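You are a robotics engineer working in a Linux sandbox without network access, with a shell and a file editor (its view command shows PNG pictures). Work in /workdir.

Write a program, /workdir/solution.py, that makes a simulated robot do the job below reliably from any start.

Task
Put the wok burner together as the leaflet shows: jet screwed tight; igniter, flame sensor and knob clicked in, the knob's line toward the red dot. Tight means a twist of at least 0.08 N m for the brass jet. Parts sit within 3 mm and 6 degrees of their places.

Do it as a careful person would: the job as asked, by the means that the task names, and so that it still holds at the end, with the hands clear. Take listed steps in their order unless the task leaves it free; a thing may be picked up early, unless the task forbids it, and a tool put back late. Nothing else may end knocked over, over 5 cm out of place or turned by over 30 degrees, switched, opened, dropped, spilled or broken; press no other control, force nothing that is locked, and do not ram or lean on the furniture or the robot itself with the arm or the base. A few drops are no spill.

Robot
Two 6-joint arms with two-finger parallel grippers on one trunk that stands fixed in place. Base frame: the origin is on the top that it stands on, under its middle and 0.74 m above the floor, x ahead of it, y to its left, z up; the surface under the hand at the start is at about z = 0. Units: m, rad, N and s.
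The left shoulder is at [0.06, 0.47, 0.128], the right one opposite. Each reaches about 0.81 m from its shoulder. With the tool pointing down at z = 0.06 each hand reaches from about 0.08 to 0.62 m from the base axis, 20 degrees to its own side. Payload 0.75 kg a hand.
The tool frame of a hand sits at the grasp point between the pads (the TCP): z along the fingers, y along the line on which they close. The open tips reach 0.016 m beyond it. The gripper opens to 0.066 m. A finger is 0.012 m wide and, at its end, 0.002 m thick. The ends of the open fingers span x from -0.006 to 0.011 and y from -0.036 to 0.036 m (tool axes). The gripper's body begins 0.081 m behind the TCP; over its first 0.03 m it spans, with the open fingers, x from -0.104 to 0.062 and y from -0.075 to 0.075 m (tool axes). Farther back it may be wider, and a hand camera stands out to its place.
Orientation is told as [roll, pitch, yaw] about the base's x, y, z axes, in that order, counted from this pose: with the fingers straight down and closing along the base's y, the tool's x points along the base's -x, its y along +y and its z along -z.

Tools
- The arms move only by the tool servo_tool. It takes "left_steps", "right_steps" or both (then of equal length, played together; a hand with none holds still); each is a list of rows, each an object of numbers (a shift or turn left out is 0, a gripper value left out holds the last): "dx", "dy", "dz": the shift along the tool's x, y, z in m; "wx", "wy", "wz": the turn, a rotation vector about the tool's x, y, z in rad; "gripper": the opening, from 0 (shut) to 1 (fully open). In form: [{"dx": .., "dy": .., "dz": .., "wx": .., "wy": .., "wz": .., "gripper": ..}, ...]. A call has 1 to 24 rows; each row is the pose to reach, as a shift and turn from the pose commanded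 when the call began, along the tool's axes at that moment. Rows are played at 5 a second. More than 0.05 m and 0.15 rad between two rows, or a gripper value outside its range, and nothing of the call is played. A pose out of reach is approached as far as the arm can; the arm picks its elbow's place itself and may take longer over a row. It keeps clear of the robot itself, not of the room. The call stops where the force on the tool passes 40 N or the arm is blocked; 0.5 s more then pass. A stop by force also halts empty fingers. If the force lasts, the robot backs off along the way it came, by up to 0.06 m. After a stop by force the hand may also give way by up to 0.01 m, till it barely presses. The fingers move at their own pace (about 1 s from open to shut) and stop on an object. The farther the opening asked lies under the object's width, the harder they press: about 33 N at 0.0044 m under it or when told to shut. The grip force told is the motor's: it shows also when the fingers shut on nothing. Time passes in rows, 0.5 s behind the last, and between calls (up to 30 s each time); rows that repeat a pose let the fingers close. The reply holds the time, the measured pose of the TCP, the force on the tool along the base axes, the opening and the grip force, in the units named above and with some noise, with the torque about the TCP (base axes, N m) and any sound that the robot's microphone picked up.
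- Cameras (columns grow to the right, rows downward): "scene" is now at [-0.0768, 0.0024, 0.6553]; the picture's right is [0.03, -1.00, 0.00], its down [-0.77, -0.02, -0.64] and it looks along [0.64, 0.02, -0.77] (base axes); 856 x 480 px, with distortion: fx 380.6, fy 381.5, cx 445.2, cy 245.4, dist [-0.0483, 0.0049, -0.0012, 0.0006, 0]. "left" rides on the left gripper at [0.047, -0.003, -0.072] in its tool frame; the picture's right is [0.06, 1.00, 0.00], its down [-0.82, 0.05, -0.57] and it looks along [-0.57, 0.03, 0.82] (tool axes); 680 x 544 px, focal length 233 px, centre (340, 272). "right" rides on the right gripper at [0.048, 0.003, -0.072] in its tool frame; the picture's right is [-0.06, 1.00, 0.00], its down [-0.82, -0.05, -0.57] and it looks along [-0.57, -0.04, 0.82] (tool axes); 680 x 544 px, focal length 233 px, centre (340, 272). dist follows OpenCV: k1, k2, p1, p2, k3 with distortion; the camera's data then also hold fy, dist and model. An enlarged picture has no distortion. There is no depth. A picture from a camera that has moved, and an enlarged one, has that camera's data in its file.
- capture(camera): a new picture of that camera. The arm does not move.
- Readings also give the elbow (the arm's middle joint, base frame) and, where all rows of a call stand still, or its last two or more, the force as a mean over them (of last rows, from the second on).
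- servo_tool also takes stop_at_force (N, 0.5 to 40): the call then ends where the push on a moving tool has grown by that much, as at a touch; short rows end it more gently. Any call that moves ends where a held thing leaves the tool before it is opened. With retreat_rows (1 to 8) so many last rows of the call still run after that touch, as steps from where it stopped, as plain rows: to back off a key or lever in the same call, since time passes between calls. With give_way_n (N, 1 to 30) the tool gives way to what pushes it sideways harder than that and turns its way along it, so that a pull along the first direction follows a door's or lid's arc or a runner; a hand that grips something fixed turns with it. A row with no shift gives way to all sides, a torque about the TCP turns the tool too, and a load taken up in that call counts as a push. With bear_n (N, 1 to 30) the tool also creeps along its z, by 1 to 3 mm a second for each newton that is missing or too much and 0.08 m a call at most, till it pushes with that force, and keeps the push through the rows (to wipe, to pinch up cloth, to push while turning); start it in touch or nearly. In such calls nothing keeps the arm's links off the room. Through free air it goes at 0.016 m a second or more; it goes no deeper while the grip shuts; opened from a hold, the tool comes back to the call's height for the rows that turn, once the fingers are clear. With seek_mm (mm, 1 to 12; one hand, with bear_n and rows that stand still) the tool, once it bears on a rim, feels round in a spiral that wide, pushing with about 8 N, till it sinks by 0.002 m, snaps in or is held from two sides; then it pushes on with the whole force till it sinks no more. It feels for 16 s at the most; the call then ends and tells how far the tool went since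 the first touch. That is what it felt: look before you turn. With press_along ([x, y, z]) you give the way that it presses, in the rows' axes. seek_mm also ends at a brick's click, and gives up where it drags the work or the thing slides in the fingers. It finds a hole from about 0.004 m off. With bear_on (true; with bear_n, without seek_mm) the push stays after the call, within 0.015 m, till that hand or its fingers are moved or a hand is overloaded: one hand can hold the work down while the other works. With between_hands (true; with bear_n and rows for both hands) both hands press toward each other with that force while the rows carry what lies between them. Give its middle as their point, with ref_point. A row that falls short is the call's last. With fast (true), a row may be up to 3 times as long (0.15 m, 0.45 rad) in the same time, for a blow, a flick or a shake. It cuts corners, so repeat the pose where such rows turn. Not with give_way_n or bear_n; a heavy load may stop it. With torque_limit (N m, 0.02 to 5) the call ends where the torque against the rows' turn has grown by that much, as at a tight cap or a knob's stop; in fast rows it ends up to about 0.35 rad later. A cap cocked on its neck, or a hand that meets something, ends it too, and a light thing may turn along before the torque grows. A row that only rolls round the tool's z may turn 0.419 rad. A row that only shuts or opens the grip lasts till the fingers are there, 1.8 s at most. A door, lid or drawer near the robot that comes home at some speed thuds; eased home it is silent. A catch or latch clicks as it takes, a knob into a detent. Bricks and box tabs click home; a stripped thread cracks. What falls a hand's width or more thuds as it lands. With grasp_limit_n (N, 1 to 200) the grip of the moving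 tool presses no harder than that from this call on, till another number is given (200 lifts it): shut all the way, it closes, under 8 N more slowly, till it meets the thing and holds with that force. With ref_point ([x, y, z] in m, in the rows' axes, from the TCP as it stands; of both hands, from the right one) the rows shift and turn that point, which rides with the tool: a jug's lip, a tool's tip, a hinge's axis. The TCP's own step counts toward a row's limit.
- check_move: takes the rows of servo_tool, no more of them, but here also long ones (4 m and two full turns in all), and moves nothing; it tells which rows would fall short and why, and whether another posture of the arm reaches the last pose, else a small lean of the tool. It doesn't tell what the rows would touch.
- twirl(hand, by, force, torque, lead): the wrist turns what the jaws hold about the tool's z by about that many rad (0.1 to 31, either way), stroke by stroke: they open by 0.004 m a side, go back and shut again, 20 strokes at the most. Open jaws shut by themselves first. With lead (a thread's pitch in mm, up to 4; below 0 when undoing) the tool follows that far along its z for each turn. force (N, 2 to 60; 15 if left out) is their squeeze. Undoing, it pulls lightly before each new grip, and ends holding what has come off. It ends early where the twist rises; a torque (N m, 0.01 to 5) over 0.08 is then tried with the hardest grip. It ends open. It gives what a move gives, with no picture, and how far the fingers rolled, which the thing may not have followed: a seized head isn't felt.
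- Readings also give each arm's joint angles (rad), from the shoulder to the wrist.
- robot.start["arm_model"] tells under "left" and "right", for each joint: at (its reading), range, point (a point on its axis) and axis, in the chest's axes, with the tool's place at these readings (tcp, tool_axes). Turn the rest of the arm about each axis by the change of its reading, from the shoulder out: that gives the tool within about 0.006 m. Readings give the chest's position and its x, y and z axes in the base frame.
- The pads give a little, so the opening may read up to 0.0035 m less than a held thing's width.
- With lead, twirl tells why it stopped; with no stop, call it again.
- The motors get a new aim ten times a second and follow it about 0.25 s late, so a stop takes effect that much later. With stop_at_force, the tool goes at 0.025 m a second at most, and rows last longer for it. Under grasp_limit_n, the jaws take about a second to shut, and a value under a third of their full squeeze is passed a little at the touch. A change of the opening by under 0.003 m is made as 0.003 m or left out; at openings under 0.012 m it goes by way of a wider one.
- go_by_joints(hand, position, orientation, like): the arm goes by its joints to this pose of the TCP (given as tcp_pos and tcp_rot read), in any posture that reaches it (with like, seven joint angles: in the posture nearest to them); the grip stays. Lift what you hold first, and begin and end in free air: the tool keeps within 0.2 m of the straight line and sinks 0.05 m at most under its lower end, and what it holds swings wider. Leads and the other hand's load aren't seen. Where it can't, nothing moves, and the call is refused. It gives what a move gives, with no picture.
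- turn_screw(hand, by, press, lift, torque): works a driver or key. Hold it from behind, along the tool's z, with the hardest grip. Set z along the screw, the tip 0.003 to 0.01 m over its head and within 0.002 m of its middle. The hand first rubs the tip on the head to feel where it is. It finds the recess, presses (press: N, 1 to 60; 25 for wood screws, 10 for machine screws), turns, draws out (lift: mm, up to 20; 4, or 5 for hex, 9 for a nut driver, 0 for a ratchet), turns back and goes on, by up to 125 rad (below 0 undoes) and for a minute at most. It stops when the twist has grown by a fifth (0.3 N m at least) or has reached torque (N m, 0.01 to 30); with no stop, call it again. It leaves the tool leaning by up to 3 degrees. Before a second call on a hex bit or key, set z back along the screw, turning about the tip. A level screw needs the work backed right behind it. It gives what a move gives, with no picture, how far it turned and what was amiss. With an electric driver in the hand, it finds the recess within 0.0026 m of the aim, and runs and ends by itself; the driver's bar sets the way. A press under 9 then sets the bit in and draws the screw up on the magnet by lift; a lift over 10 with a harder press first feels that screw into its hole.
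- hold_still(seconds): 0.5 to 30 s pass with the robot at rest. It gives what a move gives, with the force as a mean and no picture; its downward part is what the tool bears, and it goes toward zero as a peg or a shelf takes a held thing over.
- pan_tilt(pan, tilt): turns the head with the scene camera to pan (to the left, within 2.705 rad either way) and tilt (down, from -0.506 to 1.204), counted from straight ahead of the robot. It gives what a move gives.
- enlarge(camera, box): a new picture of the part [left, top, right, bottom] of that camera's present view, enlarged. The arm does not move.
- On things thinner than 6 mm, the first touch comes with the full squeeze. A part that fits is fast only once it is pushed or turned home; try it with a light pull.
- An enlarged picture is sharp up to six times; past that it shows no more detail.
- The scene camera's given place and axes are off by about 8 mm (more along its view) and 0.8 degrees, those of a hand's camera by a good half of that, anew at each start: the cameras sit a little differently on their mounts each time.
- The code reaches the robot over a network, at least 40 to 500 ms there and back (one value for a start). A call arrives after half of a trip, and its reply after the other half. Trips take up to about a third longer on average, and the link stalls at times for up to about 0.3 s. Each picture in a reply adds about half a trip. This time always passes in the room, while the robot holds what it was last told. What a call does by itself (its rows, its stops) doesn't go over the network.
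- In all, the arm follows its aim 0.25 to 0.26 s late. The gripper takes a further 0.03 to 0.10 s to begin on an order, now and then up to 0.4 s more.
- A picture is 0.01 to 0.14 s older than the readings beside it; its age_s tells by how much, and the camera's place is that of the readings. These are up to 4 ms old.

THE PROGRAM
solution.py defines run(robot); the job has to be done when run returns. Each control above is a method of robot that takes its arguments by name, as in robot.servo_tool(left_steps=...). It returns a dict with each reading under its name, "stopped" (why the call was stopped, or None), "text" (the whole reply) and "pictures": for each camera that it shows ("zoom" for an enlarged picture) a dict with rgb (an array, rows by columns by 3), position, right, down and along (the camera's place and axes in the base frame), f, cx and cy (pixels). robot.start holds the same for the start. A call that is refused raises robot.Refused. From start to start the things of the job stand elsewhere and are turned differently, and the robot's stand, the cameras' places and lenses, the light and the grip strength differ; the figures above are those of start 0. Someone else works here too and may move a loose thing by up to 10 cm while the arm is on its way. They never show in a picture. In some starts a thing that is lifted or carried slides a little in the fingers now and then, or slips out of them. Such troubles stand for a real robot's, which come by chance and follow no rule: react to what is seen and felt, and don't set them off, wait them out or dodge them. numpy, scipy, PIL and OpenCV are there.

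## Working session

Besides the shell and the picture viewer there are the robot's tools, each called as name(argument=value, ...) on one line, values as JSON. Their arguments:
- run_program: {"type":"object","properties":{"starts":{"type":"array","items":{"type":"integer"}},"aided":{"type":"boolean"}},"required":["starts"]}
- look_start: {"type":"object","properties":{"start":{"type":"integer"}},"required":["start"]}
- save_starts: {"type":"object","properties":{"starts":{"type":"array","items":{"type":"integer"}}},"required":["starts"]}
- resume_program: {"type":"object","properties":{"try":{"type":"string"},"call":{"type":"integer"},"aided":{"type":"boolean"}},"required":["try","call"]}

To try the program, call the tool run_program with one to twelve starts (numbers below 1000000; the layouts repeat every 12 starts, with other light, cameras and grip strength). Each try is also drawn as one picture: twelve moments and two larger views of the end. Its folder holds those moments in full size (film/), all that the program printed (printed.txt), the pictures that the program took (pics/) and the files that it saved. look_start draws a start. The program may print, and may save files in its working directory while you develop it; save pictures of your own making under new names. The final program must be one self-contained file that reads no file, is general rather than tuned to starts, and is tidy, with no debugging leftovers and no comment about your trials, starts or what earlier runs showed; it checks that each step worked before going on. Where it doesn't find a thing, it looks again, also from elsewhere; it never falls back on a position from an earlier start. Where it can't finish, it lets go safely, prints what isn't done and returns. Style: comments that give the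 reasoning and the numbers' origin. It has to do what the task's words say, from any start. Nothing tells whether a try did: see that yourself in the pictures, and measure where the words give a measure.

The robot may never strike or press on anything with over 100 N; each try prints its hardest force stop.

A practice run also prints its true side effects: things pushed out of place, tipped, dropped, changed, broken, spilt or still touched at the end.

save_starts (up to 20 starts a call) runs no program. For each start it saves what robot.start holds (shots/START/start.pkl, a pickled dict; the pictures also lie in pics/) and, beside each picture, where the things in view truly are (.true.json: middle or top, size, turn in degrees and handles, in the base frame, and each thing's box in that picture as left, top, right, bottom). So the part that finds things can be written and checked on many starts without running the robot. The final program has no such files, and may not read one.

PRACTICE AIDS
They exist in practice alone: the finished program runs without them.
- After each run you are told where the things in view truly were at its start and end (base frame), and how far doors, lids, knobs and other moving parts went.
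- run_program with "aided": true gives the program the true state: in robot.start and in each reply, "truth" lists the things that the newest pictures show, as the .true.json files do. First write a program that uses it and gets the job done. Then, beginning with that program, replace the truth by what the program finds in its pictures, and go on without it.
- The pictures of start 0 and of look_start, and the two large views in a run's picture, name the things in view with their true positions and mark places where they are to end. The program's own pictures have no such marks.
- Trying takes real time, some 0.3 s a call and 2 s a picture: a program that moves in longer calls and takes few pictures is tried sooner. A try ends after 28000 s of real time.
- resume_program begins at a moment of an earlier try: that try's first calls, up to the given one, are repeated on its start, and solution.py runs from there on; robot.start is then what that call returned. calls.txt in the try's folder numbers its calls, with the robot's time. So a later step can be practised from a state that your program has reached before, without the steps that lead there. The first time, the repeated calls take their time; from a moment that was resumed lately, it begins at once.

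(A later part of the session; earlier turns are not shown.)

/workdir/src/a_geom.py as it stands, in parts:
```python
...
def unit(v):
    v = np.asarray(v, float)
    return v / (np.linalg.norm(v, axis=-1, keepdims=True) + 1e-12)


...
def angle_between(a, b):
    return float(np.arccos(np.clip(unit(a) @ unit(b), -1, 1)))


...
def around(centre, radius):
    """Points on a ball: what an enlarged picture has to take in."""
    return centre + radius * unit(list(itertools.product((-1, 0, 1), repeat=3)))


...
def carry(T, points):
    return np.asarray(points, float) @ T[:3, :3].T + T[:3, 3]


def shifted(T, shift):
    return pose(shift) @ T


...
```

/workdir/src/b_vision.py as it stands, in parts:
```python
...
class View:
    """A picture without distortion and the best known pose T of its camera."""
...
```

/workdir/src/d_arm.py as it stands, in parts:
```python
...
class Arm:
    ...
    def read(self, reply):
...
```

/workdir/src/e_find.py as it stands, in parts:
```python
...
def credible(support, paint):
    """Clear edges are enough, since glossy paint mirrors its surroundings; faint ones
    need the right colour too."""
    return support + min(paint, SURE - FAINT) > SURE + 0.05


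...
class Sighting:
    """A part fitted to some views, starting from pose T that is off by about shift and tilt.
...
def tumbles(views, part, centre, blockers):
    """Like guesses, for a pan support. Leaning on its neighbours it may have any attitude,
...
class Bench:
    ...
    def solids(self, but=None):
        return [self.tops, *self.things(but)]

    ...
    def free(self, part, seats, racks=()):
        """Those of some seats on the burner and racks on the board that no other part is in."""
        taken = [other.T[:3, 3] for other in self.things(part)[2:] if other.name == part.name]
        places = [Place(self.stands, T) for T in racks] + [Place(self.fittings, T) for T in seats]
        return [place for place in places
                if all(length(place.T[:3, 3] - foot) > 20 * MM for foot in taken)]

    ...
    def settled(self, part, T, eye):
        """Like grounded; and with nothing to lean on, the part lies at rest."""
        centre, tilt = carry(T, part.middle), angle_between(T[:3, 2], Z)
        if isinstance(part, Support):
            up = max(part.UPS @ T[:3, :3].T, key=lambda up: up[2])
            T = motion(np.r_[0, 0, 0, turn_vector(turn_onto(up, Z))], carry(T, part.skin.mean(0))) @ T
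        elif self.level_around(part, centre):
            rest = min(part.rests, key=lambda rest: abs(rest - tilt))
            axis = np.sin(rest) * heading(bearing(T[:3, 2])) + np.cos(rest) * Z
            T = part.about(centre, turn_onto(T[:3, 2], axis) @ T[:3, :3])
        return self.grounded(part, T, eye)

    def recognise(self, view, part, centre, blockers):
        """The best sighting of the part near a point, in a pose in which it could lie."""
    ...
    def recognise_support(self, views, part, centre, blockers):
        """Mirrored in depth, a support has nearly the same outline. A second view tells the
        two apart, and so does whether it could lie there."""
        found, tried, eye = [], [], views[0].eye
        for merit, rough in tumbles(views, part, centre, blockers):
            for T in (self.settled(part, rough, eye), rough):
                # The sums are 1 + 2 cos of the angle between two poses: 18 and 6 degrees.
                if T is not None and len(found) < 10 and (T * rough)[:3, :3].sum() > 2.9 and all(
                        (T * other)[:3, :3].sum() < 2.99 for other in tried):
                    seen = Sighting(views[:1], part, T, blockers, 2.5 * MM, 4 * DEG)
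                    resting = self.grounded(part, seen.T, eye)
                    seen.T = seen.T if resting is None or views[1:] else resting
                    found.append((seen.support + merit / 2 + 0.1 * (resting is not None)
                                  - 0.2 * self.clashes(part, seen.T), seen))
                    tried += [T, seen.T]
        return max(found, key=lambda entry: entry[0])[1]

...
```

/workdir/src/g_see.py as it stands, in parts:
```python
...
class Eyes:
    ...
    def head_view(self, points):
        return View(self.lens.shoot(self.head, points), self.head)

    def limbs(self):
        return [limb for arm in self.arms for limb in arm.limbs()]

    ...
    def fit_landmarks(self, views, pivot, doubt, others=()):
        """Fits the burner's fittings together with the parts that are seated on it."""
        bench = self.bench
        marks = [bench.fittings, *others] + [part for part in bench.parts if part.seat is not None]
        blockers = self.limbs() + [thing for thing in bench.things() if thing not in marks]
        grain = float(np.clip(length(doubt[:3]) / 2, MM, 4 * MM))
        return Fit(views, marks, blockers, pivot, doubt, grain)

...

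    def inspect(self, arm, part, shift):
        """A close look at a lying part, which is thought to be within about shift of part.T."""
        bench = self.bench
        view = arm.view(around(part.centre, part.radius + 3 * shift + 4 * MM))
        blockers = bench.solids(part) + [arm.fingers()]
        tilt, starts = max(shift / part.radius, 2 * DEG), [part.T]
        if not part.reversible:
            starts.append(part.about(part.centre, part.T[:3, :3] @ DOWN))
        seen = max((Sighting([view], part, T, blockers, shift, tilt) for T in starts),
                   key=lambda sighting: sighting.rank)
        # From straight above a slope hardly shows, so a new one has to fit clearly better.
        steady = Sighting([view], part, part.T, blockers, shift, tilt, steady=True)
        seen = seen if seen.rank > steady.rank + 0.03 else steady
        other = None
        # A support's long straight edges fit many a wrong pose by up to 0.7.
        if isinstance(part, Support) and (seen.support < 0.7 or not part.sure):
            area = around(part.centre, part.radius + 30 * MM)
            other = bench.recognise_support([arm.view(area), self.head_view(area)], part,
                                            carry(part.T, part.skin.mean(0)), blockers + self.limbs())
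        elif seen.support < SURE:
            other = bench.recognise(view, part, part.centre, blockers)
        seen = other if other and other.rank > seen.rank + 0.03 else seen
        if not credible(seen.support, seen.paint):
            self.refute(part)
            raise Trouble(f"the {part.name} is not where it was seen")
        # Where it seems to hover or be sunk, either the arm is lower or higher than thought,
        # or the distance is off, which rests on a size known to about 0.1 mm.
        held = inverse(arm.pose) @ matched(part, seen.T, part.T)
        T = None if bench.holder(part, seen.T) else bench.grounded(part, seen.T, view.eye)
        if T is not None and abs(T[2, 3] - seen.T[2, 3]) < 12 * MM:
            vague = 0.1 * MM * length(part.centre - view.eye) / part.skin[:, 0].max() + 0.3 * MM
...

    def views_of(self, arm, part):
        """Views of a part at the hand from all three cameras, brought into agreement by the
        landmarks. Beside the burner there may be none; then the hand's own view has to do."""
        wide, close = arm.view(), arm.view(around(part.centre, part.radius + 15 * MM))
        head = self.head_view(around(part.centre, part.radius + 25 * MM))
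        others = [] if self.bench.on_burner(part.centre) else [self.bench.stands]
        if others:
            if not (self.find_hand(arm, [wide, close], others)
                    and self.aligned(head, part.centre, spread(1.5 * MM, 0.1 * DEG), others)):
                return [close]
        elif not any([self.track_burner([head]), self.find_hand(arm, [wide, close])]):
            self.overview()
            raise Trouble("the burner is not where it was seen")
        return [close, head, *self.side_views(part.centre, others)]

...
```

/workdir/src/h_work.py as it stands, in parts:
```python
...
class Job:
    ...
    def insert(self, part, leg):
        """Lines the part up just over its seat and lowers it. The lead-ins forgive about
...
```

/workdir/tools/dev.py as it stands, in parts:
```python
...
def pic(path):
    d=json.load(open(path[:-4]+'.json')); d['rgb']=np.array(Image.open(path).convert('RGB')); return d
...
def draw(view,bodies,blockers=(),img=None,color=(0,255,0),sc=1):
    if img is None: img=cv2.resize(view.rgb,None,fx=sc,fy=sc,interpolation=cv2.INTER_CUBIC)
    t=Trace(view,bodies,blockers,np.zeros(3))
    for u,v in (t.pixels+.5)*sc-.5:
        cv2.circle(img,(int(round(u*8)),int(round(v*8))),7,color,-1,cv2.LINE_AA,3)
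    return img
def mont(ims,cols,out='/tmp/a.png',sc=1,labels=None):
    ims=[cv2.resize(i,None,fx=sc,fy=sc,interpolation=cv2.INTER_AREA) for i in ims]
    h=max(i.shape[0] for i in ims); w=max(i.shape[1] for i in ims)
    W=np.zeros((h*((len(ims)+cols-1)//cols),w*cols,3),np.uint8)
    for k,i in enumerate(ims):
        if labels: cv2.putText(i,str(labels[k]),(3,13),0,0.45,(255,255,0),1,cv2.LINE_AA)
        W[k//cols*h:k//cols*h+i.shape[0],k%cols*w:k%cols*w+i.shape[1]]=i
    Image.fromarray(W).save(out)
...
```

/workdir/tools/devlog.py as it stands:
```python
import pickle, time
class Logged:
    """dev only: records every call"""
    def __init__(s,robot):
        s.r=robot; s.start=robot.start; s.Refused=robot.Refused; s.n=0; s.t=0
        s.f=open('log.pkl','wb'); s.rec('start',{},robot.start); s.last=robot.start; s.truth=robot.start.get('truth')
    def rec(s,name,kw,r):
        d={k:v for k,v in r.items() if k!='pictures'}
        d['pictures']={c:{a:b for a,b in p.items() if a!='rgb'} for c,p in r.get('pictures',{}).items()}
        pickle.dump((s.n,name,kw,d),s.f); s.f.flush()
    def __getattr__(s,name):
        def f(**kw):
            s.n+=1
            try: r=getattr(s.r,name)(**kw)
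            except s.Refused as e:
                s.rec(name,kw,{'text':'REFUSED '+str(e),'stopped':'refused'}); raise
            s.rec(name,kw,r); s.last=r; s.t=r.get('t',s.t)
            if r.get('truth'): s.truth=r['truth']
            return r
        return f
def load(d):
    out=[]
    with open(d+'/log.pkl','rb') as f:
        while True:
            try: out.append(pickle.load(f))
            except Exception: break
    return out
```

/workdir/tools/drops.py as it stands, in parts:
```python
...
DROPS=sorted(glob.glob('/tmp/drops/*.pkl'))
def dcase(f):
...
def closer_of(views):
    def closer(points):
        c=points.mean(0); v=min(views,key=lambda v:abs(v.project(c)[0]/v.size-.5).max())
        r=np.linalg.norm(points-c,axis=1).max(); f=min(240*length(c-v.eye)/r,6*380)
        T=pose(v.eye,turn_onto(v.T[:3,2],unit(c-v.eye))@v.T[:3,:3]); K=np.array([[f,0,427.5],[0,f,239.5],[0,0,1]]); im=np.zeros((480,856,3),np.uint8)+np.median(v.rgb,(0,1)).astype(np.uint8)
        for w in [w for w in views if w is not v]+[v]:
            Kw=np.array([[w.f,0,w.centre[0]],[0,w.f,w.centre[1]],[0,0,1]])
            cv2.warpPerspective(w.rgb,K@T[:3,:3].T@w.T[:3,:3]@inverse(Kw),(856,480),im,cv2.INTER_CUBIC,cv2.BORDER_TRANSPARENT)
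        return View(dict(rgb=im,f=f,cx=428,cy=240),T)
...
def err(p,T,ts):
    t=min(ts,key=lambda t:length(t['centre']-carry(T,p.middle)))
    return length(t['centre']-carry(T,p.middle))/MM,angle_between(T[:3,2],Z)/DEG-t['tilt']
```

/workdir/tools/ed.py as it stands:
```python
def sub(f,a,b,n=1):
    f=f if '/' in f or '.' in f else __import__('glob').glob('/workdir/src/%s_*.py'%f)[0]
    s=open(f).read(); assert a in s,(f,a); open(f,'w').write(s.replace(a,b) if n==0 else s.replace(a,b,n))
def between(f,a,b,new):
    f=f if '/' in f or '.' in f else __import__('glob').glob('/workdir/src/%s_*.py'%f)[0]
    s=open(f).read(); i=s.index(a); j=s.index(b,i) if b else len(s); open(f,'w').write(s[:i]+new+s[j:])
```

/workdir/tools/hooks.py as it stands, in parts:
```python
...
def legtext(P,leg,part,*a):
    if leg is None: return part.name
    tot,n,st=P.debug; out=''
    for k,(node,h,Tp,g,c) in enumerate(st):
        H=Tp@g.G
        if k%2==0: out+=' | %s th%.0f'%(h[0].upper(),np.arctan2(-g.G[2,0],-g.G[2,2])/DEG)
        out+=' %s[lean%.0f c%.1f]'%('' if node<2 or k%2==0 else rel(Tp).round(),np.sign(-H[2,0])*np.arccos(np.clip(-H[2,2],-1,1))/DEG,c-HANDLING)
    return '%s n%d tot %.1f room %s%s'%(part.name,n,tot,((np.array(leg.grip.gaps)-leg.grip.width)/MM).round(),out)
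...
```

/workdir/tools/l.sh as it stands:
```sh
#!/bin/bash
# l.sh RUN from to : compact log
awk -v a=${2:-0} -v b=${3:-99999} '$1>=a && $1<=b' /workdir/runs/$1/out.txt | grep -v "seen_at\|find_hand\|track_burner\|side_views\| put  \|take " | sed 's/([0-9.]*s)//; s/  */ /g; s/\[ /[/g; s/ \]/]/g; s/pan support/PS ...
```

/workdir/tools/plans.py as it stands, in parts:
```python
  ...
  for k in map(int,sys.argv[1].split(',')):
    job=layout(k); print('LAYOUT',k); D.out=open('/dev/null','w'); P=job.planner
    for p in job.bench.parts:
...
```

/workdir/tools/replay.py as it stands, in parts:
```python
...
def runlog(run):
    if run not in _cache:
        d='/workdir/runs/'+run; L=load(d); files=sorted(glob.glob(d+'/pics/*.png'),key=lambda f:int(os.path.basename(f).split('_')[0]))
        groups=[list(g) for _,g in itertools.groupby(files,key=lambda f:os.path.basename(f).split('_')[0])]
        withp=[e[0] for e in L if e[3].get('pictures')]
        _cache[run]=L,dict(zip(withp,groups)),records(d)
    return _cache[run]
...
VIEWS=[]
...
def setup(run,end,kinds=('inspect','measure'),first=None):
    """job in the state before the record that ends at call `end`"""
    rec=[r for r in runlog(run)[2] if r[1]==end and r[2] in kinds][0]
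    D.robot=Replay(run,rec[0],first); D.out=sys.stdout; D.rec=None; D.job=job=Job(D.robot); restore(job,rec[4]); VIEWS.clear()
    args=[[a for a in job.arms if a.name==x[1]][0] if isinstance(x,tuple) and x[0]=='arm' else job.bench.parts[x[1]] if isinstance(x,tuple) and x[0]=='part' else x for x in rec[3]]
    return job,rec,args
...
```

View /tmp/a.png

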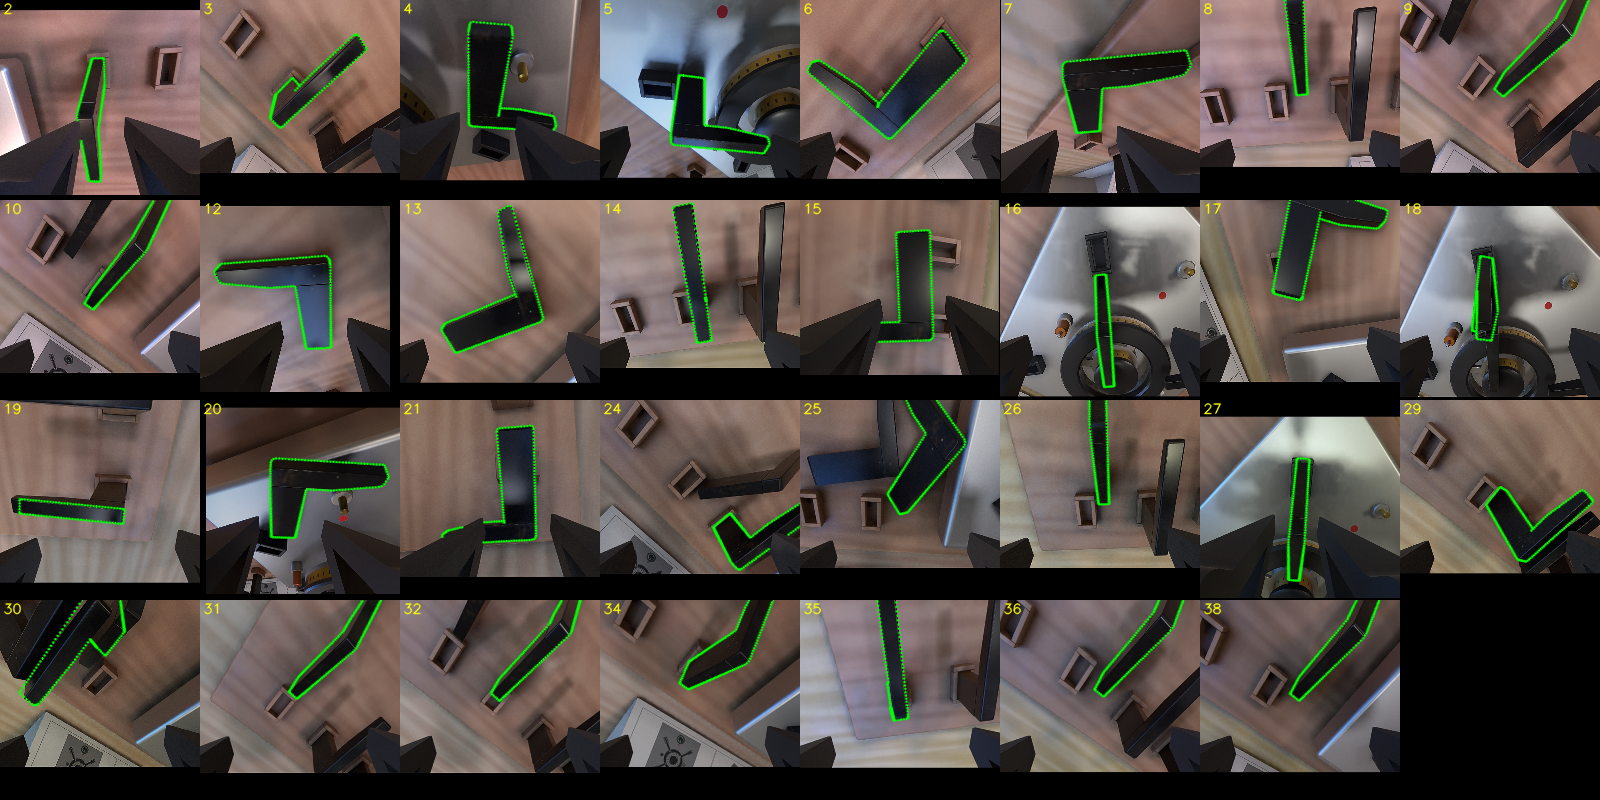

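```bash
cd /workdir && cat > /tmp/e5.py <<'E'
exec(open('/workdir/tools/ed.py').read())
sub('e','Sighting(views[:1], part, T, blockers, 2.5','Sighting(views, part, T, blockers, 2.5')
between('g','        other = None\n','        if not credible(seen.support','''        if isinstance(part, Support):
            if part.sure and seen.support < 0.7:    # its straight edges fit wrong poses that well
                part.sure = False
                return self.inspect(arm, part, shift)
        elif seen.support < SURE:
            other = bench.recognise(view, part, part.centre, blockers)
            seen = other if other and other.rank > seen.rank + 0.03 else seen
''')
sub('g','''        bench = self.bench
        view = arm.view(around(part.centre, part.radius + 3''','''        bench = self.bench
        if isinstance(part, Support) and not part.sure:
            self.untangle(arm, part)
        view = arm.view(around(part.centre, part.radius + 3''')
sub('g','''    def inspect(self''','''    def untangle(self, arm, part):
        """Finds a pan support's attitude anew, in views from several sides."""
        views = self.views_of(arm, part, 35 * MM)
        blockers = self.bench.solids(part) + self.limbs()
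        seen = Sighting(views, part, part.T, blockers, 3 * MM, 3 * DEG)
        other = self.bench.recognise_support(views, part, carry(part.T, part.skin.mean(0)), blockers)
        part.T = other.T if other.support > seen.support + 0.03 else seen.T

    def inspect(self''')
sub('g','def views_of(self, arm, part):','def views_of(self, arm, part, margin=15 * MM):')
sub('g','arm.view(around(part.centre, part.radius + 15 * MM))','arm.view(around(part.centre, part.radius + margin))')
sub('g','self.head_view(around(part.centre, part.radius + 25 * MM))','self.head_view(around(part.centre, part.radius + margin + 10 * MM))')
E
python3 /tmp/e5.py; cat tools/plans.py; cat > /tmp/t5.py <<'E'
exec(open('/workdir/tools/drops.py').read())
D.robot=type('R',(),dict(n=0,t=0,truth=None))(); 
for i,f in list(enumerate(DROPS))[int(sys.argv[1])::2]:
    job,views,lost,ts=dcase(f); b=job.bench; closer=closer_of(views); VIEWS.clear(); D.out=open('/dev/null','w')
    if not lost or not ts: continue
    cf='/tmp/drops/%d.npy'%i
    if not os.path.exists(cf):
        for p,t in zip(lost,ts):
            c=t['centre']+12*MM*Z; v=closer(around(c,p.radius+25*MM)); bl=b.solids(p)+job.eyes.limbs(); best=(1e9,None)
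            for m,T in tumbles([v],p,c,bl):
                for T in (b.settled(p,T,v.eye),T):
                    if T is None or abs(err(p,T,[t])[1])>10: continue
                    ray=unit(carry(T,p.middle)-v.eye); T=shifted(T,ray*(ray@(t['centre']-carry(T,p.middle))))
                    s=Sighting([v],p,T,bl,2*MM,3*DEG); T=shifted(s.T,ray*(ray@(t['centre']-carry(s.T,p.middle)))); e=err(p,T,[t])
                    best=min(best,(e[0]+abs(e[1])-30*s.support,T),key=lambda x:x[0])
            p.T=best[1]
        pickle.dump([p.T for p in lost],open(cf,'wb'))
    for p,T in zip(lost,pickle.load(open(cf,'rb'))): p.T=T
    for p in lost:
        if p.T is None: continue
        t0=time.time()
        try: leg=job.planner.leg(p,b.free(p,p.seats)[0],[]); m=legtext(job.planner,leg,p)[12:]
        except Trouble as e: m='NO'
        print(i,'t%.0f'%(angle_between(p.T[:3,2],Z)/DEG),np.round(err(p,p.T,ts)),m[:130].replace('  ',' '),'%.0fs'%(time.time()-t0))
E
python3 /tmp/t5.py 0 > /tmp/o0 & python3 /tmp/t5.py 1 > /tmp/o1; wait; sort -n /tmp/o0 /tmp/o1 | sed 's/room \[[^]]*\]//; s/lean//g' | cut -c1-110
```

```text
# dev: plans for all layouts from logged overviews
__name__='x'; exec(open('/workdir/tools/replay.py').read())
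Arm.may_go=lambda s,T:s.foot.distance(carry(T,hand_cloud(24)),.05).min()>8*MM
def layout(k):
    run='024_start%d'%(132+k); rec=records('/workdir/runs/'+run)[0]
    job,_,_=setup(run,rec[1],(rec[2],)); p=job.bench.parts[2]
    if k in(2,9,11):
        t=[t for t in D.robot.start['truth'] if 'sensor' in t['name']][0]
        p.T=p.about(np.array(t['centre'])-D.base+job.bench.stands.T[:3,3],turn(t['yaw']*DEG*Z)@turn(-np.pi/2*Y))
    return job
if len(sys.argv)>1:
  for k in map(int,sys.argv[1].split(',')):
    job=layout(k); print('LAYOUT',k); D.out=open('/dev/null','w'); P=job.planner
    for p in job.bench.parts:
        seat=job.bench.free(p,p.seats)[0]
        if len(sys.argv)<3 or any(w in p.name for w in sys.argv[2:]):
            t=time.time(); txt=p.name
            try:
                leg=P.leg(p,seat,[]); txt=legtext(P,leg,p)+' %.1fs'%(time.time()-t); t=time.time(); a=leg.arm; G=leg.grip.G
                a.q=a.solve(job.parking(a)); n=[len(P.route(a,leg.start@G@pose(-BACK*Z),leg.grip.gaps[0]))]
                a.q=a.solve(shifted(leg.start@G,(job.bench.rim(p,p.T)+ABOVE)*Z)); a.part,a.grip=p,leg.grip
                n+=[len(P.route(a,job.hand_over(leg,job.bench.rim(p,leg.goal.T)+ABOVE),leg.grip.width))]
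                print('  ',txt,n,'%.1fs'%(time.time()-t))
            except Trouble as e: print('  ',txt,'!!',e)
            for a in job.arms: a.part=a.grip=None; a.q=a.solve(job.parking(a))
        p.T=seat.T; p.seat=seat
2 t19 [7. 2.] n10 tot 4.2  | R th15 [18 c1.1] [15 c0.1] 0s
3 t1 [2. 1.] n2 tot 6.4  | R th30 [30 c0.6] [30 c2.8] 0s
4 t90 [ 0. -0.] n299 tot 17.4  | R th120 [30 c5.8] [-204. -151. -52.][30 c2.3] | L th-68 [23 c1.1] [-68 c2.2] 
5 t0 [1. 0.] n2 tot 3.1  | L th-0 [0 c0.1] [0 c0.0] 0s
6 t90 [ 3. -0.] n2 tot 5.5  | R th-68 [22 c0.6] [-68 c1.8] 0s
7 t90 [1. 0.] n8 tot 8.4  | R th-52 [38 c1.8] [-52 c3.5] 1s
8 t54 [ 1. -0.] n14 tot 11.6  | R th-30 [24 c1.2] [ 108. -370. -45.][-30 c1.0] | R th30 [30 c1.8] [30 c1.5] 0s
9 t54 [ 1. -0.] n10 tot 10.2  | R th7 [-46 c1.2] [ 108. -250. -45.][8 c0.9] | R th38 [38 c1.7] [38 c0.5] 0s
9 t54 [ 1. -0.] n10 tot 9.8  | R th7 [-46 c0.9] [ 108. -250. -45.][8 c0.9] | R th38 [38 c1.7] [38 c0.5] 0s
10 t54 [ 4. -0.] n10 tot 6.7  | R th-30 [24 c1.1] [-30 c2.6] 0s
11 t103 [3. 0.] n12 tot 10.7  | R th-52 [52 c2.3] [-52 c5.4] 2s
12 t90 [ 1. -0.] n108 tot 11.8  | R th82 [-7 c1.5] [-220. -79. -52.][-8 c1.0] | L th-68 [23 c1.1] [-68 c2.2] 2
13 t90 [ 1. -0.] n104 tot 11.8  | R th-82 [7 c1.4] [-270. 169. -52.][8 c1.0] | L th68 [-23 c1.1] [68 c2.3] 2s
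14 t1 [3. 1.] n4 tot 4.7  | R th30 [30 c0.4] [30 c1.3] 0s
15 t89 [2. 0.] n16 tot 9.3  | R th60 [-32 c0.9] [-76. -76.  0.][60 c1.8] | R th-15 [-15 c0.1] [-15 c0.5] 2s
16 t20 [ 1. -1.] n2 tot 4.4  | R th15 [-6 c0.2] [15 c1.3] 0s
17 t112 [1. 0.] n40 tot 10.9  | R th-60 [52 c1.8] [-76. -76.  0.][-60 c2.4] | R th-15 [-15 c0.1] [-15 c0.6] 2s
17 t20 [ 1. -1.] n2 tot 4.6  | R th15 [-5 c0.1] [15 c1.4] 0s
18 t63 [13. -3.] n8 tot 4.2  | R th-30 [33 c0.6] [-30 c0.6] 0s
19 t7 [2. 1.] n45 tot 9.6  | R th-0 [-7 c0.2] [-76. -76.  0.][0 c0.0] | R th-45 [-45 c1.5] [-45 c2.0] 1s
20 t6 [1. 0.] n40 tot 11.6  | R th45 [51 c1.8] [76. 76. 0.][45 c1.0] | L th-15 [-15 c2.6] [-15 c0.2] 1s
20 t90 [ 1. -0.] n62 tot 7.0  | L th-60 [30 c1.2] [-60 c2.8] 2s
21 t108 [4. 1.] n94 tot 14.4  | R th75 [-33 c1.1] [-204.  61. -52.][-15 c1.2] | L th-45 [45 c2.2] [-45 c3.9] 2
21 t6 [ 4. -0.] n6 tot 5.7  | R th45 [50 c1.7] [45 c1.0] 0s
22 t6 [1. 0.] n6 tot 5.7  | R th45 [51 c1.8] [45 c0.9] 0s
23 t6 [2. 0.] n6 tot 5.7  | R th45 [51 c1.7] [45 c0.9] 0s
24 t4 [ 15. -50.] n16 tot 5.8  | R th-30 [-29 c1.6] [-30 c1.3] 0s
24 t45 [16. 36.] n53 tot 11.4  | R th-45 [-9 c1.4] [ 108. -371. -45.][-45 c1.7] | R th-30 [-30 c1.0] [-30 c1.3
25 t63 [ 2. -2.] n6 tot 10.3  | R th-45 [37 c3.5] [-45 c3.8] 1s
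26 t53 [ 3. -1.] n18 tot 7.0  | R th7 [-46 c0.8] [-76. -76.  0.][8 c0.0] | L th-7 [-8 c0.1] [-8 c0.0] 0s
27 t28 [1. 0.] n2 tot 3.2  | L th15 [-13 c0.2] [15 c0.1] 0s
29 t6 [11. -0.] n8 tot 6.5  | R th-0 [6 c0.2] [-76. -76.  0.][0 c0.2] | L th-7 [-8 c0.1] [-8 c0.0] 0s
30 t53 [ 2. -1.] n18 tot 7.0  | R th7 [-46 c0.8] [-76. -76.  0.][8 c0.0] | L th-7 [-8 c0.1] [-8 c0.0] 0s
30 t6 [12. -0.] n10 tot 6.6  | R th-7 [-10 c0.2] [-76. -76.  0.][-8 c0.2] | L th-7 [-8 c0.1] [-8 c0.0] 0s
31 t53 [ 0. -1.] n22 tot 7.5  | R th23 [-31 c1.2] [-76. -76.  0.][23 c0.2] | L th-0 [0 c0.1] [0 c0.0] 0s
32 t53 [ 0. -1.] n22 tot 7.5  | R th23 [-31 c1.2] [-76. -76.  0.][23 c0.2] | L th-0 [0 c0.1] [0 c0.0] 0s
32 t63 [ 0. -0.] n14 tot 7.1  | R th15 [-48 c0.9] [-76. -76.  0.][15 c0.1] | L th-0 [0 c0.1] [0 c0.0] 2s
33 t53 [ 0. -1.] n22 tot 7.5  | R th23 [-31 c1.2] [-76. -76.  0.][23 c0.2] | L th-0 [0 c0.1] [0 c0.0] 0s
33 t63 [ 0. -0.] n14 tot 7.1  | R th15 [-48 c0.9] [-76. -76.  0.][15 c0.1] | L th-0 [0 c0.1] [0 c0.0] 1s
33 t90 [ 0. -0.] n221 tot 16.0  | R th128 [38 c3.9] [-204. -152. -52.][38 c2.7] | L th-68 [23 c1.2] [-68 c2.2]
34 t53 [ 0. -1.] n22 tot 7.5  | R th23 [-31 c1.2] [-76. -76.  0.][23 c0.2] | L th-0 [0 c0.1] [0 c0.0] 0s
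34 t60 [5. 4.] n47 tot 13.2  | L th23 [-38 c6.8] [76. 76. 0.][23 c0.3] | L th-0 [0 c0.1] [0 c0.0] 2s
34 t63 [ 0. -0.] n14 tot 7.1  | R th15 [-48 c0.9] [-76. -76.  0.][15 c0.1] | L th-0 [0 c0.1] [0 c0.0] 1s
35 t10 [ 1. -0.] n2 tot 3.8  | R th15 [25 c0.2] [15 c0.6] 0s
36 t53 [ 1. -1.] n25 tot 10.6  | R th-15 [38 c2.0] [ 108. -370. -45.][-15 c0.8] | R th30 [30 c1.4] [30 c0.4] 0
37 t106 [ 0. -0.] n130 tot 15.2  | R th-90 [16 c1.0] [-204. 152. -52.][0 c1.9] | L th-45 [45 c2.2] [-45 c4.1] 
37 t53 [ 0. -1.] n21 tot 9.8  | R th-30 [23 c1.0] [ 108. -370. -45.][-30 c1.0] | R th30 [30 c1.5] [30 c0.4] 0s
38 t106 [ 0. -0.] n37 tot 13.1  | R th68 [-39 c2.2] [ 108. -310. -45.][68 c3.4] | R th30 [30 c1.2] [30 c0.4] 2
38 t53 [ 0. -1.] n21 tot 9.8  | R th-30 [23 c1.0] [ 108. -370. -45.][-30 c1.0] | R th30 [30 c1.5] [30 c0.4] 0s
38 t53 [ 1. -1.] n28 tot 9.7  | R th15 [-38 c1.3] [ 76. -76.  0.][15 c0.6] | R th30 [30 c1.4] [30 c0.4] 0s
```

```bash
cd /workdir && grep -n "burner head" runs/032_start183/out.txt | cut -d: -f2- | sed 's/([0-9.]*s)//; s/  */ /g' | cut -c1-200; python3 - <<'E'
import sys; sys.path.insert(0,'tools')
from devlog import load
L=load('runs/032_start183'); last=None
for n,name,kw,r in L:
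    for t in r.get('truth') or []:
        if 'head' in t['name'] and (last is None or abs(t['yaw']-last)>1.5): print(n,t['centre'],t['yaw'],t['tilt']); last=t['yaw']
E
```

```text
 491 578 leg burner head n8 tot 3.3 room [12. 12.] | L th-15 [lean-15 c0.1] [lean-15 c0.2] 
 493 585 inspect left burner head at [ 51.2 209.1 -45.2] tilt 0.0 yaw -76.2 ERR [-1.5 1.2 -0.5] tilt 0/0 0.74/394 0.75/851 0.50/310 0.53/664 0.74/394 0.75/850 
 496 588 inspect left burner head at [ 50.9 209.2 -45. ] tilt 0.1 yaw -76.5 ERR [-1.8 1.3 -0.3] tilt 0/0 0.73/378 0.74/800 0.49/287 0.53/612 0.73/374 0.74/801 
 507 601 take burner head 0.73/378 0.74/800 0.49/287 0.53/612 0.73/374 0.74/801 
 511 605 RECOVER <run_path>.Trouble: DROPPED burner head
 521 612 survey burner head? ERR [-0.4 -0.2 -0.2] tilt 0/0 0.77/133 0.81/262 0.70/304 0.72/573 0.71/241 0.83/472 
 523 618 inspect left burner head at [ 44.2 208.6 -44.9] tilt 0.2 yaw -75.9 ERR [-1.4 1. -0.2] tilt 0/0 0.76/475 0.76/1001 0.52/354 0.55/733 0.75/474 0.75/1002 
 523 618 leg burner head n28 tot 3.5 room [12. 12.] | L th-15 [lean-15 c0.2] [lean-15 c0.3] 
 525 624 inspect left burner head at [ 43.9 208.8 -44.9] tilt 0.2 yaw 44.6 ERR [-1.7 1.2 -0.2] tilt 0/0 0.81/413 0.80/873 0.52/312 0.53/668 0.81/413 0.80/872 
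 528 626 inspect left burner head at [ 43.6 208.6 -45.1] tilt 0.2 yaw 44.1 ERR [-1.9 0.9 -0.4] tilt 0/0 0.78/388 0.77/825 0.50/288 0.51/614 0.78/390 0.77/825 
 539 639 take burner head 0.78/388 0.77/825 0.50/288 0.51/614 0.78/390 0.77/825 
 546 652 measure left burner head at [-0.2 0.2 38.5] tilt 0.5 yaw 121.8 ERR [ 0.4 0.4 -0.8] tilt 1/0 inhand [-0.5 0. 1.2 0.4 -0.1 -1.6] 0.71/392 0.72/1354 0.72/958 0.63/886 0.63/1856 
 558 661 measure left burner head at [-0.4 -0.3 30.1] tilt 0.3 yaw 120.0 ERR [ 0.3 1. -0.2] tilt 0/0 inhand [-0.5 0.1 1.2 0.3 -0.1 -1.5] 0.70/445 0.71/1311 0.74/991 0.62/893 0.62/1870 
 566 668 measure left burner head at [ 0.4 -0.3 18.7] tilt 0.1 yaw 119.9 ERR [ 0. 1. -0.6] tilt 0/0 0.70/523 0.71/1697 0.76/1024 0.62/1170 0.62/2438 
 566 668 install ======== burner head DONE wall 938 0.62/1870 0.70/523 0.71/1697 0.76/1024 0.62/1170 0.62/2438 
0 [0.389, 0.187, 0.015] -161.0 0
539 [0.384, 0.185, 0.015] -159.0 0
541 [0.388, 0.074, 0.128] 40.0 24
542 [0.357, -0.025, 0.099] -83.0 0
547 [0.358, -0.025, 0.095] -85.0 0
2045 [0.358, -0.025, 0.08] -88.0 3
2059 [0.358, -0.025, 0.079] -91.0 2
2081 [0.358, -0.025, 0.079] -94.0 1
2287 [0.358, -0.025, 0.079] -96.0 0
2288 [0.358, -0.024, 0.079] -102.0 0
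2942 [0.358, -0.025, 0.079] -104.0 1
```

```bash
cd /workdir && python3 - <<'E'
import pickle,glob,collections
B=collections.defaultdict(dict)
for d in sorted(glob.glob('runs/*/log.pkl')):
    try: r=pickle.load(open(d,'rb'))[3]
    except Exception: continue
    s=int(d.split('start')[1].split('/')[0].split('_')[0])
    if r.get('t',0)>0: continue
    for t in r.get('truth') or []:
        if 'base' in t['name']: B[s%12][s]=(t['centre'][0],t['centre'][1],int(t['yaw']))
for k in sorted(B): print(k,*['%d:%s'%(s,str(v).replace(' ','')) for s,v in sorted(B[k].items())])
E
```

```text
0 0:(0.347,0.044,-93) 120:(0.347,0.044,-93) 132:(0.347,0.044,-93) 156:(0.347,0.044,-93) 180:(0.347,0.044,-93)
1 121:(0.359,-0.021,-88) 133:(0.359,-0.021,-88) 145:(0.359,-0.021,-88) 157:(0.359,-0.021,-88) 181:(0.359,-0.021,-88)
2 122:(0.36,0.086,-89) 134:(0.36,0.086,-89) 158:(0.36,0.086,-89) 170:(0.36,0.086,-89) 182:(0.362,-0.014,-89)
3 123:(0.345,-0.026,-85) 135:(0.345,-0.026,-85) 159:(0.345,-0.026,-85) 171:(0.345,-0.026,-85) 183:(0.345,-0.026,-85)
4 124:(0.377,0.02,-97) 136:(0.377,0.02,-97) 160:(0.377,0.02,-97) 172:(0.377,0.02,-97) 184:(0.377,0.02,-97)
5 125:(0.378,0.046,-92) 137:(0.378,0.046,-92) 149:(0.378,0.046,-92) 161:(0.378,0.046,-92) 173:(0.378,0.046,-92) 185:(0.378,0.046,-92)
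6 126:(0.359,0.098,-89) 138:(0.359,0.098,-89) 162:(0.359,0.098,-89) 174:(0.359,0.098,-89) 186:(0.359,0.098,-89)
7 127:(0.355,0.052,-96) 139:(0.355,0.052,-96) 163:(0.355,0.052,-96) 175:(0.355,0.052,-96)
8 128:(0.364,0.061,-89) 140:(0.364,0.061,-89) 164:(0.364,0.061,-89) 176:(0.364,0.06,-89)
9 129:(0.386,-0.02,-86) 141:(0.386,-0.02,-86) 153:(0.386,-0.02,-86) 165:(0.386,-0.02,-86) 177:(0.386,-0.02,-86)
10 130:(0.37,0.083,-92) 142:(0.37,0.083,-92) 154:(0.37,0.083,-92) 166:(0.37,0.083,-92) 178:(0.37,0.083,-92)
11 131:(0.346,-0.035,-86) 143:(0.346,-0.035,-86) 167:(0.346,-0.035,-86) 179:(0.346,-0.035,-86) 191:(0.346,-0.035,-86)
```

save_starts(starts=[1202,1214,1226,1238,1250,1262,1206,1218,1230,1242,1210,1222,1234,1246,1208,1220,1232,1207,1219,1205])

```text
shots/1202: start.pkl, pics/000_scene.true.json, pics/000_right.true.json, pics/000_left.true.json
shots/1214: start.pkl, pics/000_scene.true.json, pics/000_right.true.json, pics/000_left.true.json
shots/1226: start.pkl, pics/000_scene.true.json, pics/000_right.true.json, pics/000_left.true.json
shots/1238: start.pkl, pics/000_scene.true.json, pics/000_right.true.json, pics/000_left.true.json
shots/1250: start.pkl, pics/000_scene.true.json, pics/000_right.true.json, pics/000_left.true.json
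shots/1262: start.pkl, pics/000_scene.true.json, pics/000_right.true.json, pics/000_left.true.json
shots/1206: start.pkl, pics/000_scene.true.json, pics/000_right.true.json, pics/000_left.true.json
shots/1218: start.pkl, pics/000_scene.true.json, pics/000_right.true.json, pics/000_left.true.json
shots/1230: start.pkl, pics/000_scene.true.json, pics/000_right.true.json, pics/000_left.true.json
shots/1242: start.pkl, pics/000_scene.true.json, pics/000_right.true.json, pics/000_left.true.json
shots/1210: start.pkl, pics/000_scene.true.json, pics/000_right.true.json, pics/000_left.true.json
shots/1222: start.pkl, pics/000_scene.true.json, pics/000_right.true.json, pics/000_left.true.json
shots/1234: start.pkl, pics/000_scene.true.json, pics/000_right.true.json, pics/000_left.true.json
shots/1246: start.pkl, pics/000_scene.true.json, pics/000_right.true.json, pics/000_left.true.json
shots/1208: start.pkl, pics/000_scene.true.json, pics/000_right.true.json, pics/000_left.true.json
shots/1220: start.pkl, pics/000_scene.true.json, pics/000_right.true.json, pics/000_left.true.json
shots/1232: start.pkl, pics/000_scene.true.json, pics/000_right.true.json, pics/000_left.true.json
shots/1207: start.pkl, pics/000_scene.true.json, pics/000_right.true.json, pics/000_left.true.json
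shots/1219: start.pkl, pics/000_scene.true.json, pics/000_right.true.json, pics/000_left.true.json
shots/1205: start.pkl, pics/000_scene.true.json, pics/000_right.true.json, pics/000_left.true.json
```

```bash
cd /workdir && cat > tools/bases.py <<'E'
import json,glob,collections
B=collections.defaultdict(list)
for d in glob.glob('/workdir/shots/*'):
    s=int(d.split('/')[-1])
    for f in glob.glob(d+'/pics/*scene*.true.json'):
        j=json.load(open(f)); j=j if isinstance(j,list) else j.get('things',j)
        for t in j:
            if 'base' in t['name']: B[s%12,tuple(round(x,2) for x in t['centre'][:2])].append(s)
for k in sorted(B): print(k,sorted(B[k]))
E
python3 tools/bases.py
```

```text
(0, (0.35, 0.04)) [0, 12]
(1, (0.36, -0.02)) [1, 13, 25]
(2, (0.36, -0.01)) [1238, 1262]
(2, (0.36, 0.09)) [2, 1202, 1214, 1226, 1250]
(3, (0.34, -0.03)) [3]
(4, (0.38, 0.02)) [4]
(5, (0.38, 0.05)) [5, 1205]
(6, (0.36, 0.1)) [6, 1206, 1218, 1230, 1242]
(7, (0.35, 0.05)) [7, 1207, 1219]
(8, (0.36, 0.06)) [8, 1208, 1220, 1232]
(9, (0.39, -0.02)) [9]
(10, (0.37, 0.08)) [10, 1210, 1222, 1234, 1246]
(11, (0.35, -0.04)) [11, 23, 35, 999983]
```

save_starts(starts=[1200,1212,1224,1201,1213,1225,1203,1215,1227,1204,1216,1228,1217,1229,1209,1221,1233,1211,1223,1231])

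```text
shots/1200: start.pkl, pics/000_scene.true.json, pics/000_right.true.json, pics/000_left.true.json
shots/1212: start.pkl, pics/000_scene.true.json, pics/000_right.true.json, pics/000_left.true.json
shots/1224: start.pkl, pics/000_scene.true.json, pics/000_right.true.json, pics/000_left.true.json
shots/1201: start.pkl, pics/000_scene.true.json, pics/000_right.true.json, pics/000_left.true.json
shots/1213: start.pkl, pics/000_scene.true.json, pics/000_right.true.json, pics/000_left.true.json
shots/1225: start.pkl, pics/000_scene.true.json, pics/000_right.true.json, pics/000_left.true.json
shots/1203: start.pkl, pics/000_scene.true.json, pics/000_right.true.json, pics/000_left.true.json
shots/1215: start.pkl, pics/000_scene.true.json, pics/000_right.true.json, pics/000_left.true.json
shots/1227: start.pkl, pics/000_scene.true.json, pics/000_right.true.json, pics/000_left.true.json
shots/1204: start.pkl, pics/000_scene.true.json, pics/000_right.true.json, pics/000_left.true.json
shots/1216: start.pkl, pics/000_scene.true.json, pics/000_right.true.json, pics/000_left.true.json
shots/1228: start.pkl, pics/000_scene.true.json, pics/000_right.true.json, pics/000_left.true.json
shots/1217: start.pkl, pics/000_scene.true.json, pics/000_right.true.json, pics/000_left.true.json
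shots/1229: start.pkl, pics/000_scene.true.json, pics/000_right.true.json, pics/000_left.true.json
shots/1209: start.pkl, pics/000_scene.true.json, pics/000_right.true.json, pics/000_left.true.json
shots/1221: start.pkl, pics/000_scene.true.json, pics/000_right.true.json, pics/000_left.true.json
shots/1233: start.pkl, pics/000_scene.true.json, pics/000_right.true.json, pics/000_left.true.json
shots/1211: start.pkl, pics/000_scene.true.json, pics/000_right.true.json, pics/000_left.true.json
shots/1223: start.pkl, pics/000_scene.true.json, pics/000_right.true.json, pics/000_left.true.json
shots/1231: start.pkl, pics/000_scene.true.json, pics/000_right.true.json, pics/000_left.true.json
```

```bash
cd /workdir && python3 tools/bases.py | cut -c1-22 | paste -s; W=190 tools/l.sh 032_start182 0 700 | grep -i "sensor" | head -12; sed -n '/    def joints_for/,/    def torques/p' src/d_arm.py; cat > /tmp/t6.py <<'E'
__name__='x'; exec(open('/workdir/tools/replay.py').read())
run='032_start182'; L,files,recs=runlog(run)
rec=[r for r in recs if r[2]=='take' and r[3][0]==('part',2)][0]
job,_,_=setup(run,rec[1],('take',)); p=job.bench.parts[2]; print(rec[:2],p.T,job.arms[1].chain.shoulder)
m=max(k for k in range(rec[0]) if all(L[k+j][1]=='enlarge' and L[k+j][2]['camera']=='scene' for j in range(6)) and L[k-1][1]!='enlarge')
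v=View(pic(files[m][0]),job.eyes.head); mont([draw(v,[p,job.arms[1].foot])],1)
E
python3 /tmp/t6.py
```

```text
(0, (0.35, 0.04)) [0, 	(1, (0.36, -0.02)) [1,	(2, (0.36, -0.01)) [12	(2, (0.36, 0.09)) [2, 	(3, (0.34, -0.03)) [3,	(4, (0.38, 0.02)) [4, 	(5, (0.38, 0.05)) [5, 	(6, (0.36, 0.1)) [6, 1	(7, (0.35, 0.05)) [7, 	(8, (0.36, 0.06)) [8, 	(9, (0.39, -0.02)) [9,	(10, (0.37, 0.08)) [10	(11, (0.35, -0.04)) [1
 25 6 survey igniter? ERR [-0.3 0.7 0.2] tilt 90/90; flame sensor? ERR [-1.2 1.2 -0.1] tilt 90/90 0.26/177 
 73 85 survey igniter? ERR [-0.3 0.7 0.2] tilt 90/90; flame sensor? ERR [-1.2 1.2 -0.1] tilt 90/90 0.66/175 
 95 113 survey jet? ERR [-0.6 3.3 -0.5] tilt 0/0; igniter? ERR [-0.3 0.7 0.2] tilt 90/90; flame sensor? ERR [-1.2 1.2 -0.1] tilt 90/90 0.70/190 
 188 242 survey igniter? ERR [-0.3 0.7 -0.1] tilt 90/90; flame sensor? ERR [-1.2 1.2 -0.1] tilt 90/90 0.78/311 
 223 272 survey igniter? ERR [-0.2 1.3 0.1] tilt 90/90; flame sensor? ERR [-1.2 1.2 -0.1] tilt 90/90 0.63/175 
 247 308 survey igniter? ERR [-0.4 0.7 -0.1] tilt 90/90; flame sensor? ERR [-1.2 1.2 -0.1] tilt 90/90 0.78/312 
 302 371 survey igniter? ERR [2.9 6.3 -0.] tilt 90/90; flame sensor? ERR [-1.2 1.2 -0.1] tilt 90/90 0.78/311 
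 422 475 survey flame sensor? ERR [-1.2 1.2 -0.1] tilt 90/90 0.78/312 
 424 481 inspect right flame sensor at [-193.2 -412.4 -51.] tilt 90.0 yaw 11.7 ERR [-2. 1.8 -0.1] tilt 90/90 0.14/153 
 430 484 leg flame sensor !!no hand can bring the flame sensor to its place
 430 484 RECOVER Trouble: no hand can bring the flame sensor to its place
 441 499 survey flame sensor? ERR [-2. 1.8 -0.1] tilt 90/90 0.79/311 
    def joints_for(self, poses):
        """Joint angles for many poses, to a few mm: enough to choose among them."""
        tips = inverse(self.chain.forward(self.q)) @ self.pose
        return self.chain.solve(np.asarray(poses) @ inverse(tips))

    def solve(self, T, leeway=6 * DEG):
        """Joint angles for a pose. At the end of its reach the hand leans outward a little."""
        q, leans = self.q, np.arange(0, leeway + 1e-6, 0.5 * DEG)
        for _ in range(3):
            goal = inverse(self.correction(q)) @ T
            axis = unit(np.cross(goal[:3, 3] - self.chain.shoulder, Z))
            goals = np.tile(goal, (len(leans), 1, 1))
            goals[:, :3, :3] = Rotation.from_rotvec(np.outer(leans, axis)).as_matrix() @ goal[:3, :3]
            options = self.chain.solve(goals @ inverse(self.tips))
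            usable = np.isfinite(self.chain.discomfort(options, 0.15))
            if not usable.any():
                raise Trouble(f"the {self.name} hand does not reach {T[:3, 3].round(3)}")
            q = options[usable.argmax()]
        return q

    def reaches(self, poses):
        """Whether it reaches all these poses without the wrist flipping between them."""
        try:
            return np.ptp([self.solve(T) for T in poses], axis=0).max() < 1 and all(
                self.may_go(T) for T in poses)
        except Trouble:
            return False

    def fingers(self):
        return Body(fingers(self.gap), self.pose)

    def limbs(self):
        """The hand, and upper arm and forearm as rods, for what they hide from the head."""
        points = self.chain.links(self.q)[1]
        return [self.fingers(), Body(PALM, self.pose)] + [
            Body([peg(38, -25, length(b - a) / MM + 25)], pose(a, turn_onto(Z, unit(b - a))))
            for a, b in ((points[1], points[2]), (points[2], points[4]))]

    # -- moving it

    def call(self, control, aim, **arguments):
        """Calls a control that leaves the joints with this command, unless it is stopped:
        then the robot takes the measured pose for its command."""
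        try:
            reply = getattr(self.robot, control)(**arguments)
        except self.robot.Refused as refusal:
            raise Trouble(f"the {self.name} arm refused: {refusal}") from None
        self.read(reply)
        self.clicked |= bool(re.search("heard:.*(snap|click)", reply["text"]))
        self.aim = self.q if reply["stopped"] else aim
        if self.part and self.gap < 0.6 * self.grip.width:
            raise Trouble(f"the {self.part_with().name} has slipped out of the {self.name} hand")
        if reply["stopped"]:
            raise Stopped(f"the {self.name} arm was {reply['stopped']}")

    def part_with(self):
        """Notes that the hand no longer holds its part; where that ends has yet to be seen."""
        part = self.part
        part.T, part.sure = self.pose @ inverse(self.grip.G), False
        self.part = self.grip = None
        return part

    @property
    def command(self):
        return self.chain.forward(self.aim)

    def row(self, aim):
        step = twist_of(inverse(self.command) @ self.chain.forward(aim), np.zeros(3))
        return dict(zip(("dx", "dy", "dz", "wx", "wy", "wz"), step.tolist()))

    def may_go(self, T):
        """Near the arm's foot only the robot can tell whether it lets the hand go to a pose.
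        It is asked for one 3 mm nearer and lower, which leaves room for corrections."""
        if self.foot.distance(carry(T, hand_cloud(round(OPEN / MM))), 50 * MM).min() > 40 * MM:
            return True
        aim = self.solve(shifted(T, 3 * MM * (heading(bearing(self.chain.shoulder - T[:3, 3])) - Z)))
        reply = self.robot.check_move(**{self.name + "_steps": [self.row(aim)]})
        return "no clear posture" not in reply["text"]

    def send(self, aims, gap=None, when=0, **options):
        """Plays joint commands as rows of servo_tool, split to its limits. The fingers go
        to the gap from the row numbered when."""
        path = [self.aim]
        for aim in aims:
            step = twist_between(self.chain.forward(path[-1]), self.chain.forward(aim))
            limit = ROW_TURN if (aim - path[-1])[:5].any() else ROW_ROLL
            count = int(max(length(step[:3]) / ROW_SHIFT, length(step[3:]) / limit)) + 1
            path += list(np.linspace(path[-1], aim, count + 1)[1:])
        when = when % (len(path) - 1) + 1
        for first in range(1, len(path), ROWS):
            some = path[first:first + ROWS]
            rows = [self.row(aim) for aim in some]
            if gap is not None and 0 <= when - first < ROWS:
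                rows[when - first]["gripper"] = float(np.clip(gap / OPEN, 0, 1))
            self.call("servo_tool", some[-1], **{self.name + "_steps": rows}, **options)

    def jump(self, aim):
        """Gives the joints a new command directly. Rows of servo_tool land up to a tenth of
        their length off; this is good to 0.2 mm and makes the commanded pose known again."""
        T = self.chain.forward(aim)
        angles = Rotation.from_matrix(T[:3, :3] @ DOWN).as_euler("xyz")
        self.call("go_by_joints", aim, hand=self.name, position=T[:3, 3].tolist(),
                  orientation=angles.tolist(), like=np.insert(aim, 2, 0).tolist())

    def torques(self, q):
(424, 430) [[ 0.    0.74 -0.68  0.19]
 [ 0.   -0.68 -0.74 -0.43]
 [-1.    0.   -0.    0.  ]
 [ 0.    0.    0.    1.  ]] [ 0.06 -0.47  0.13]
```

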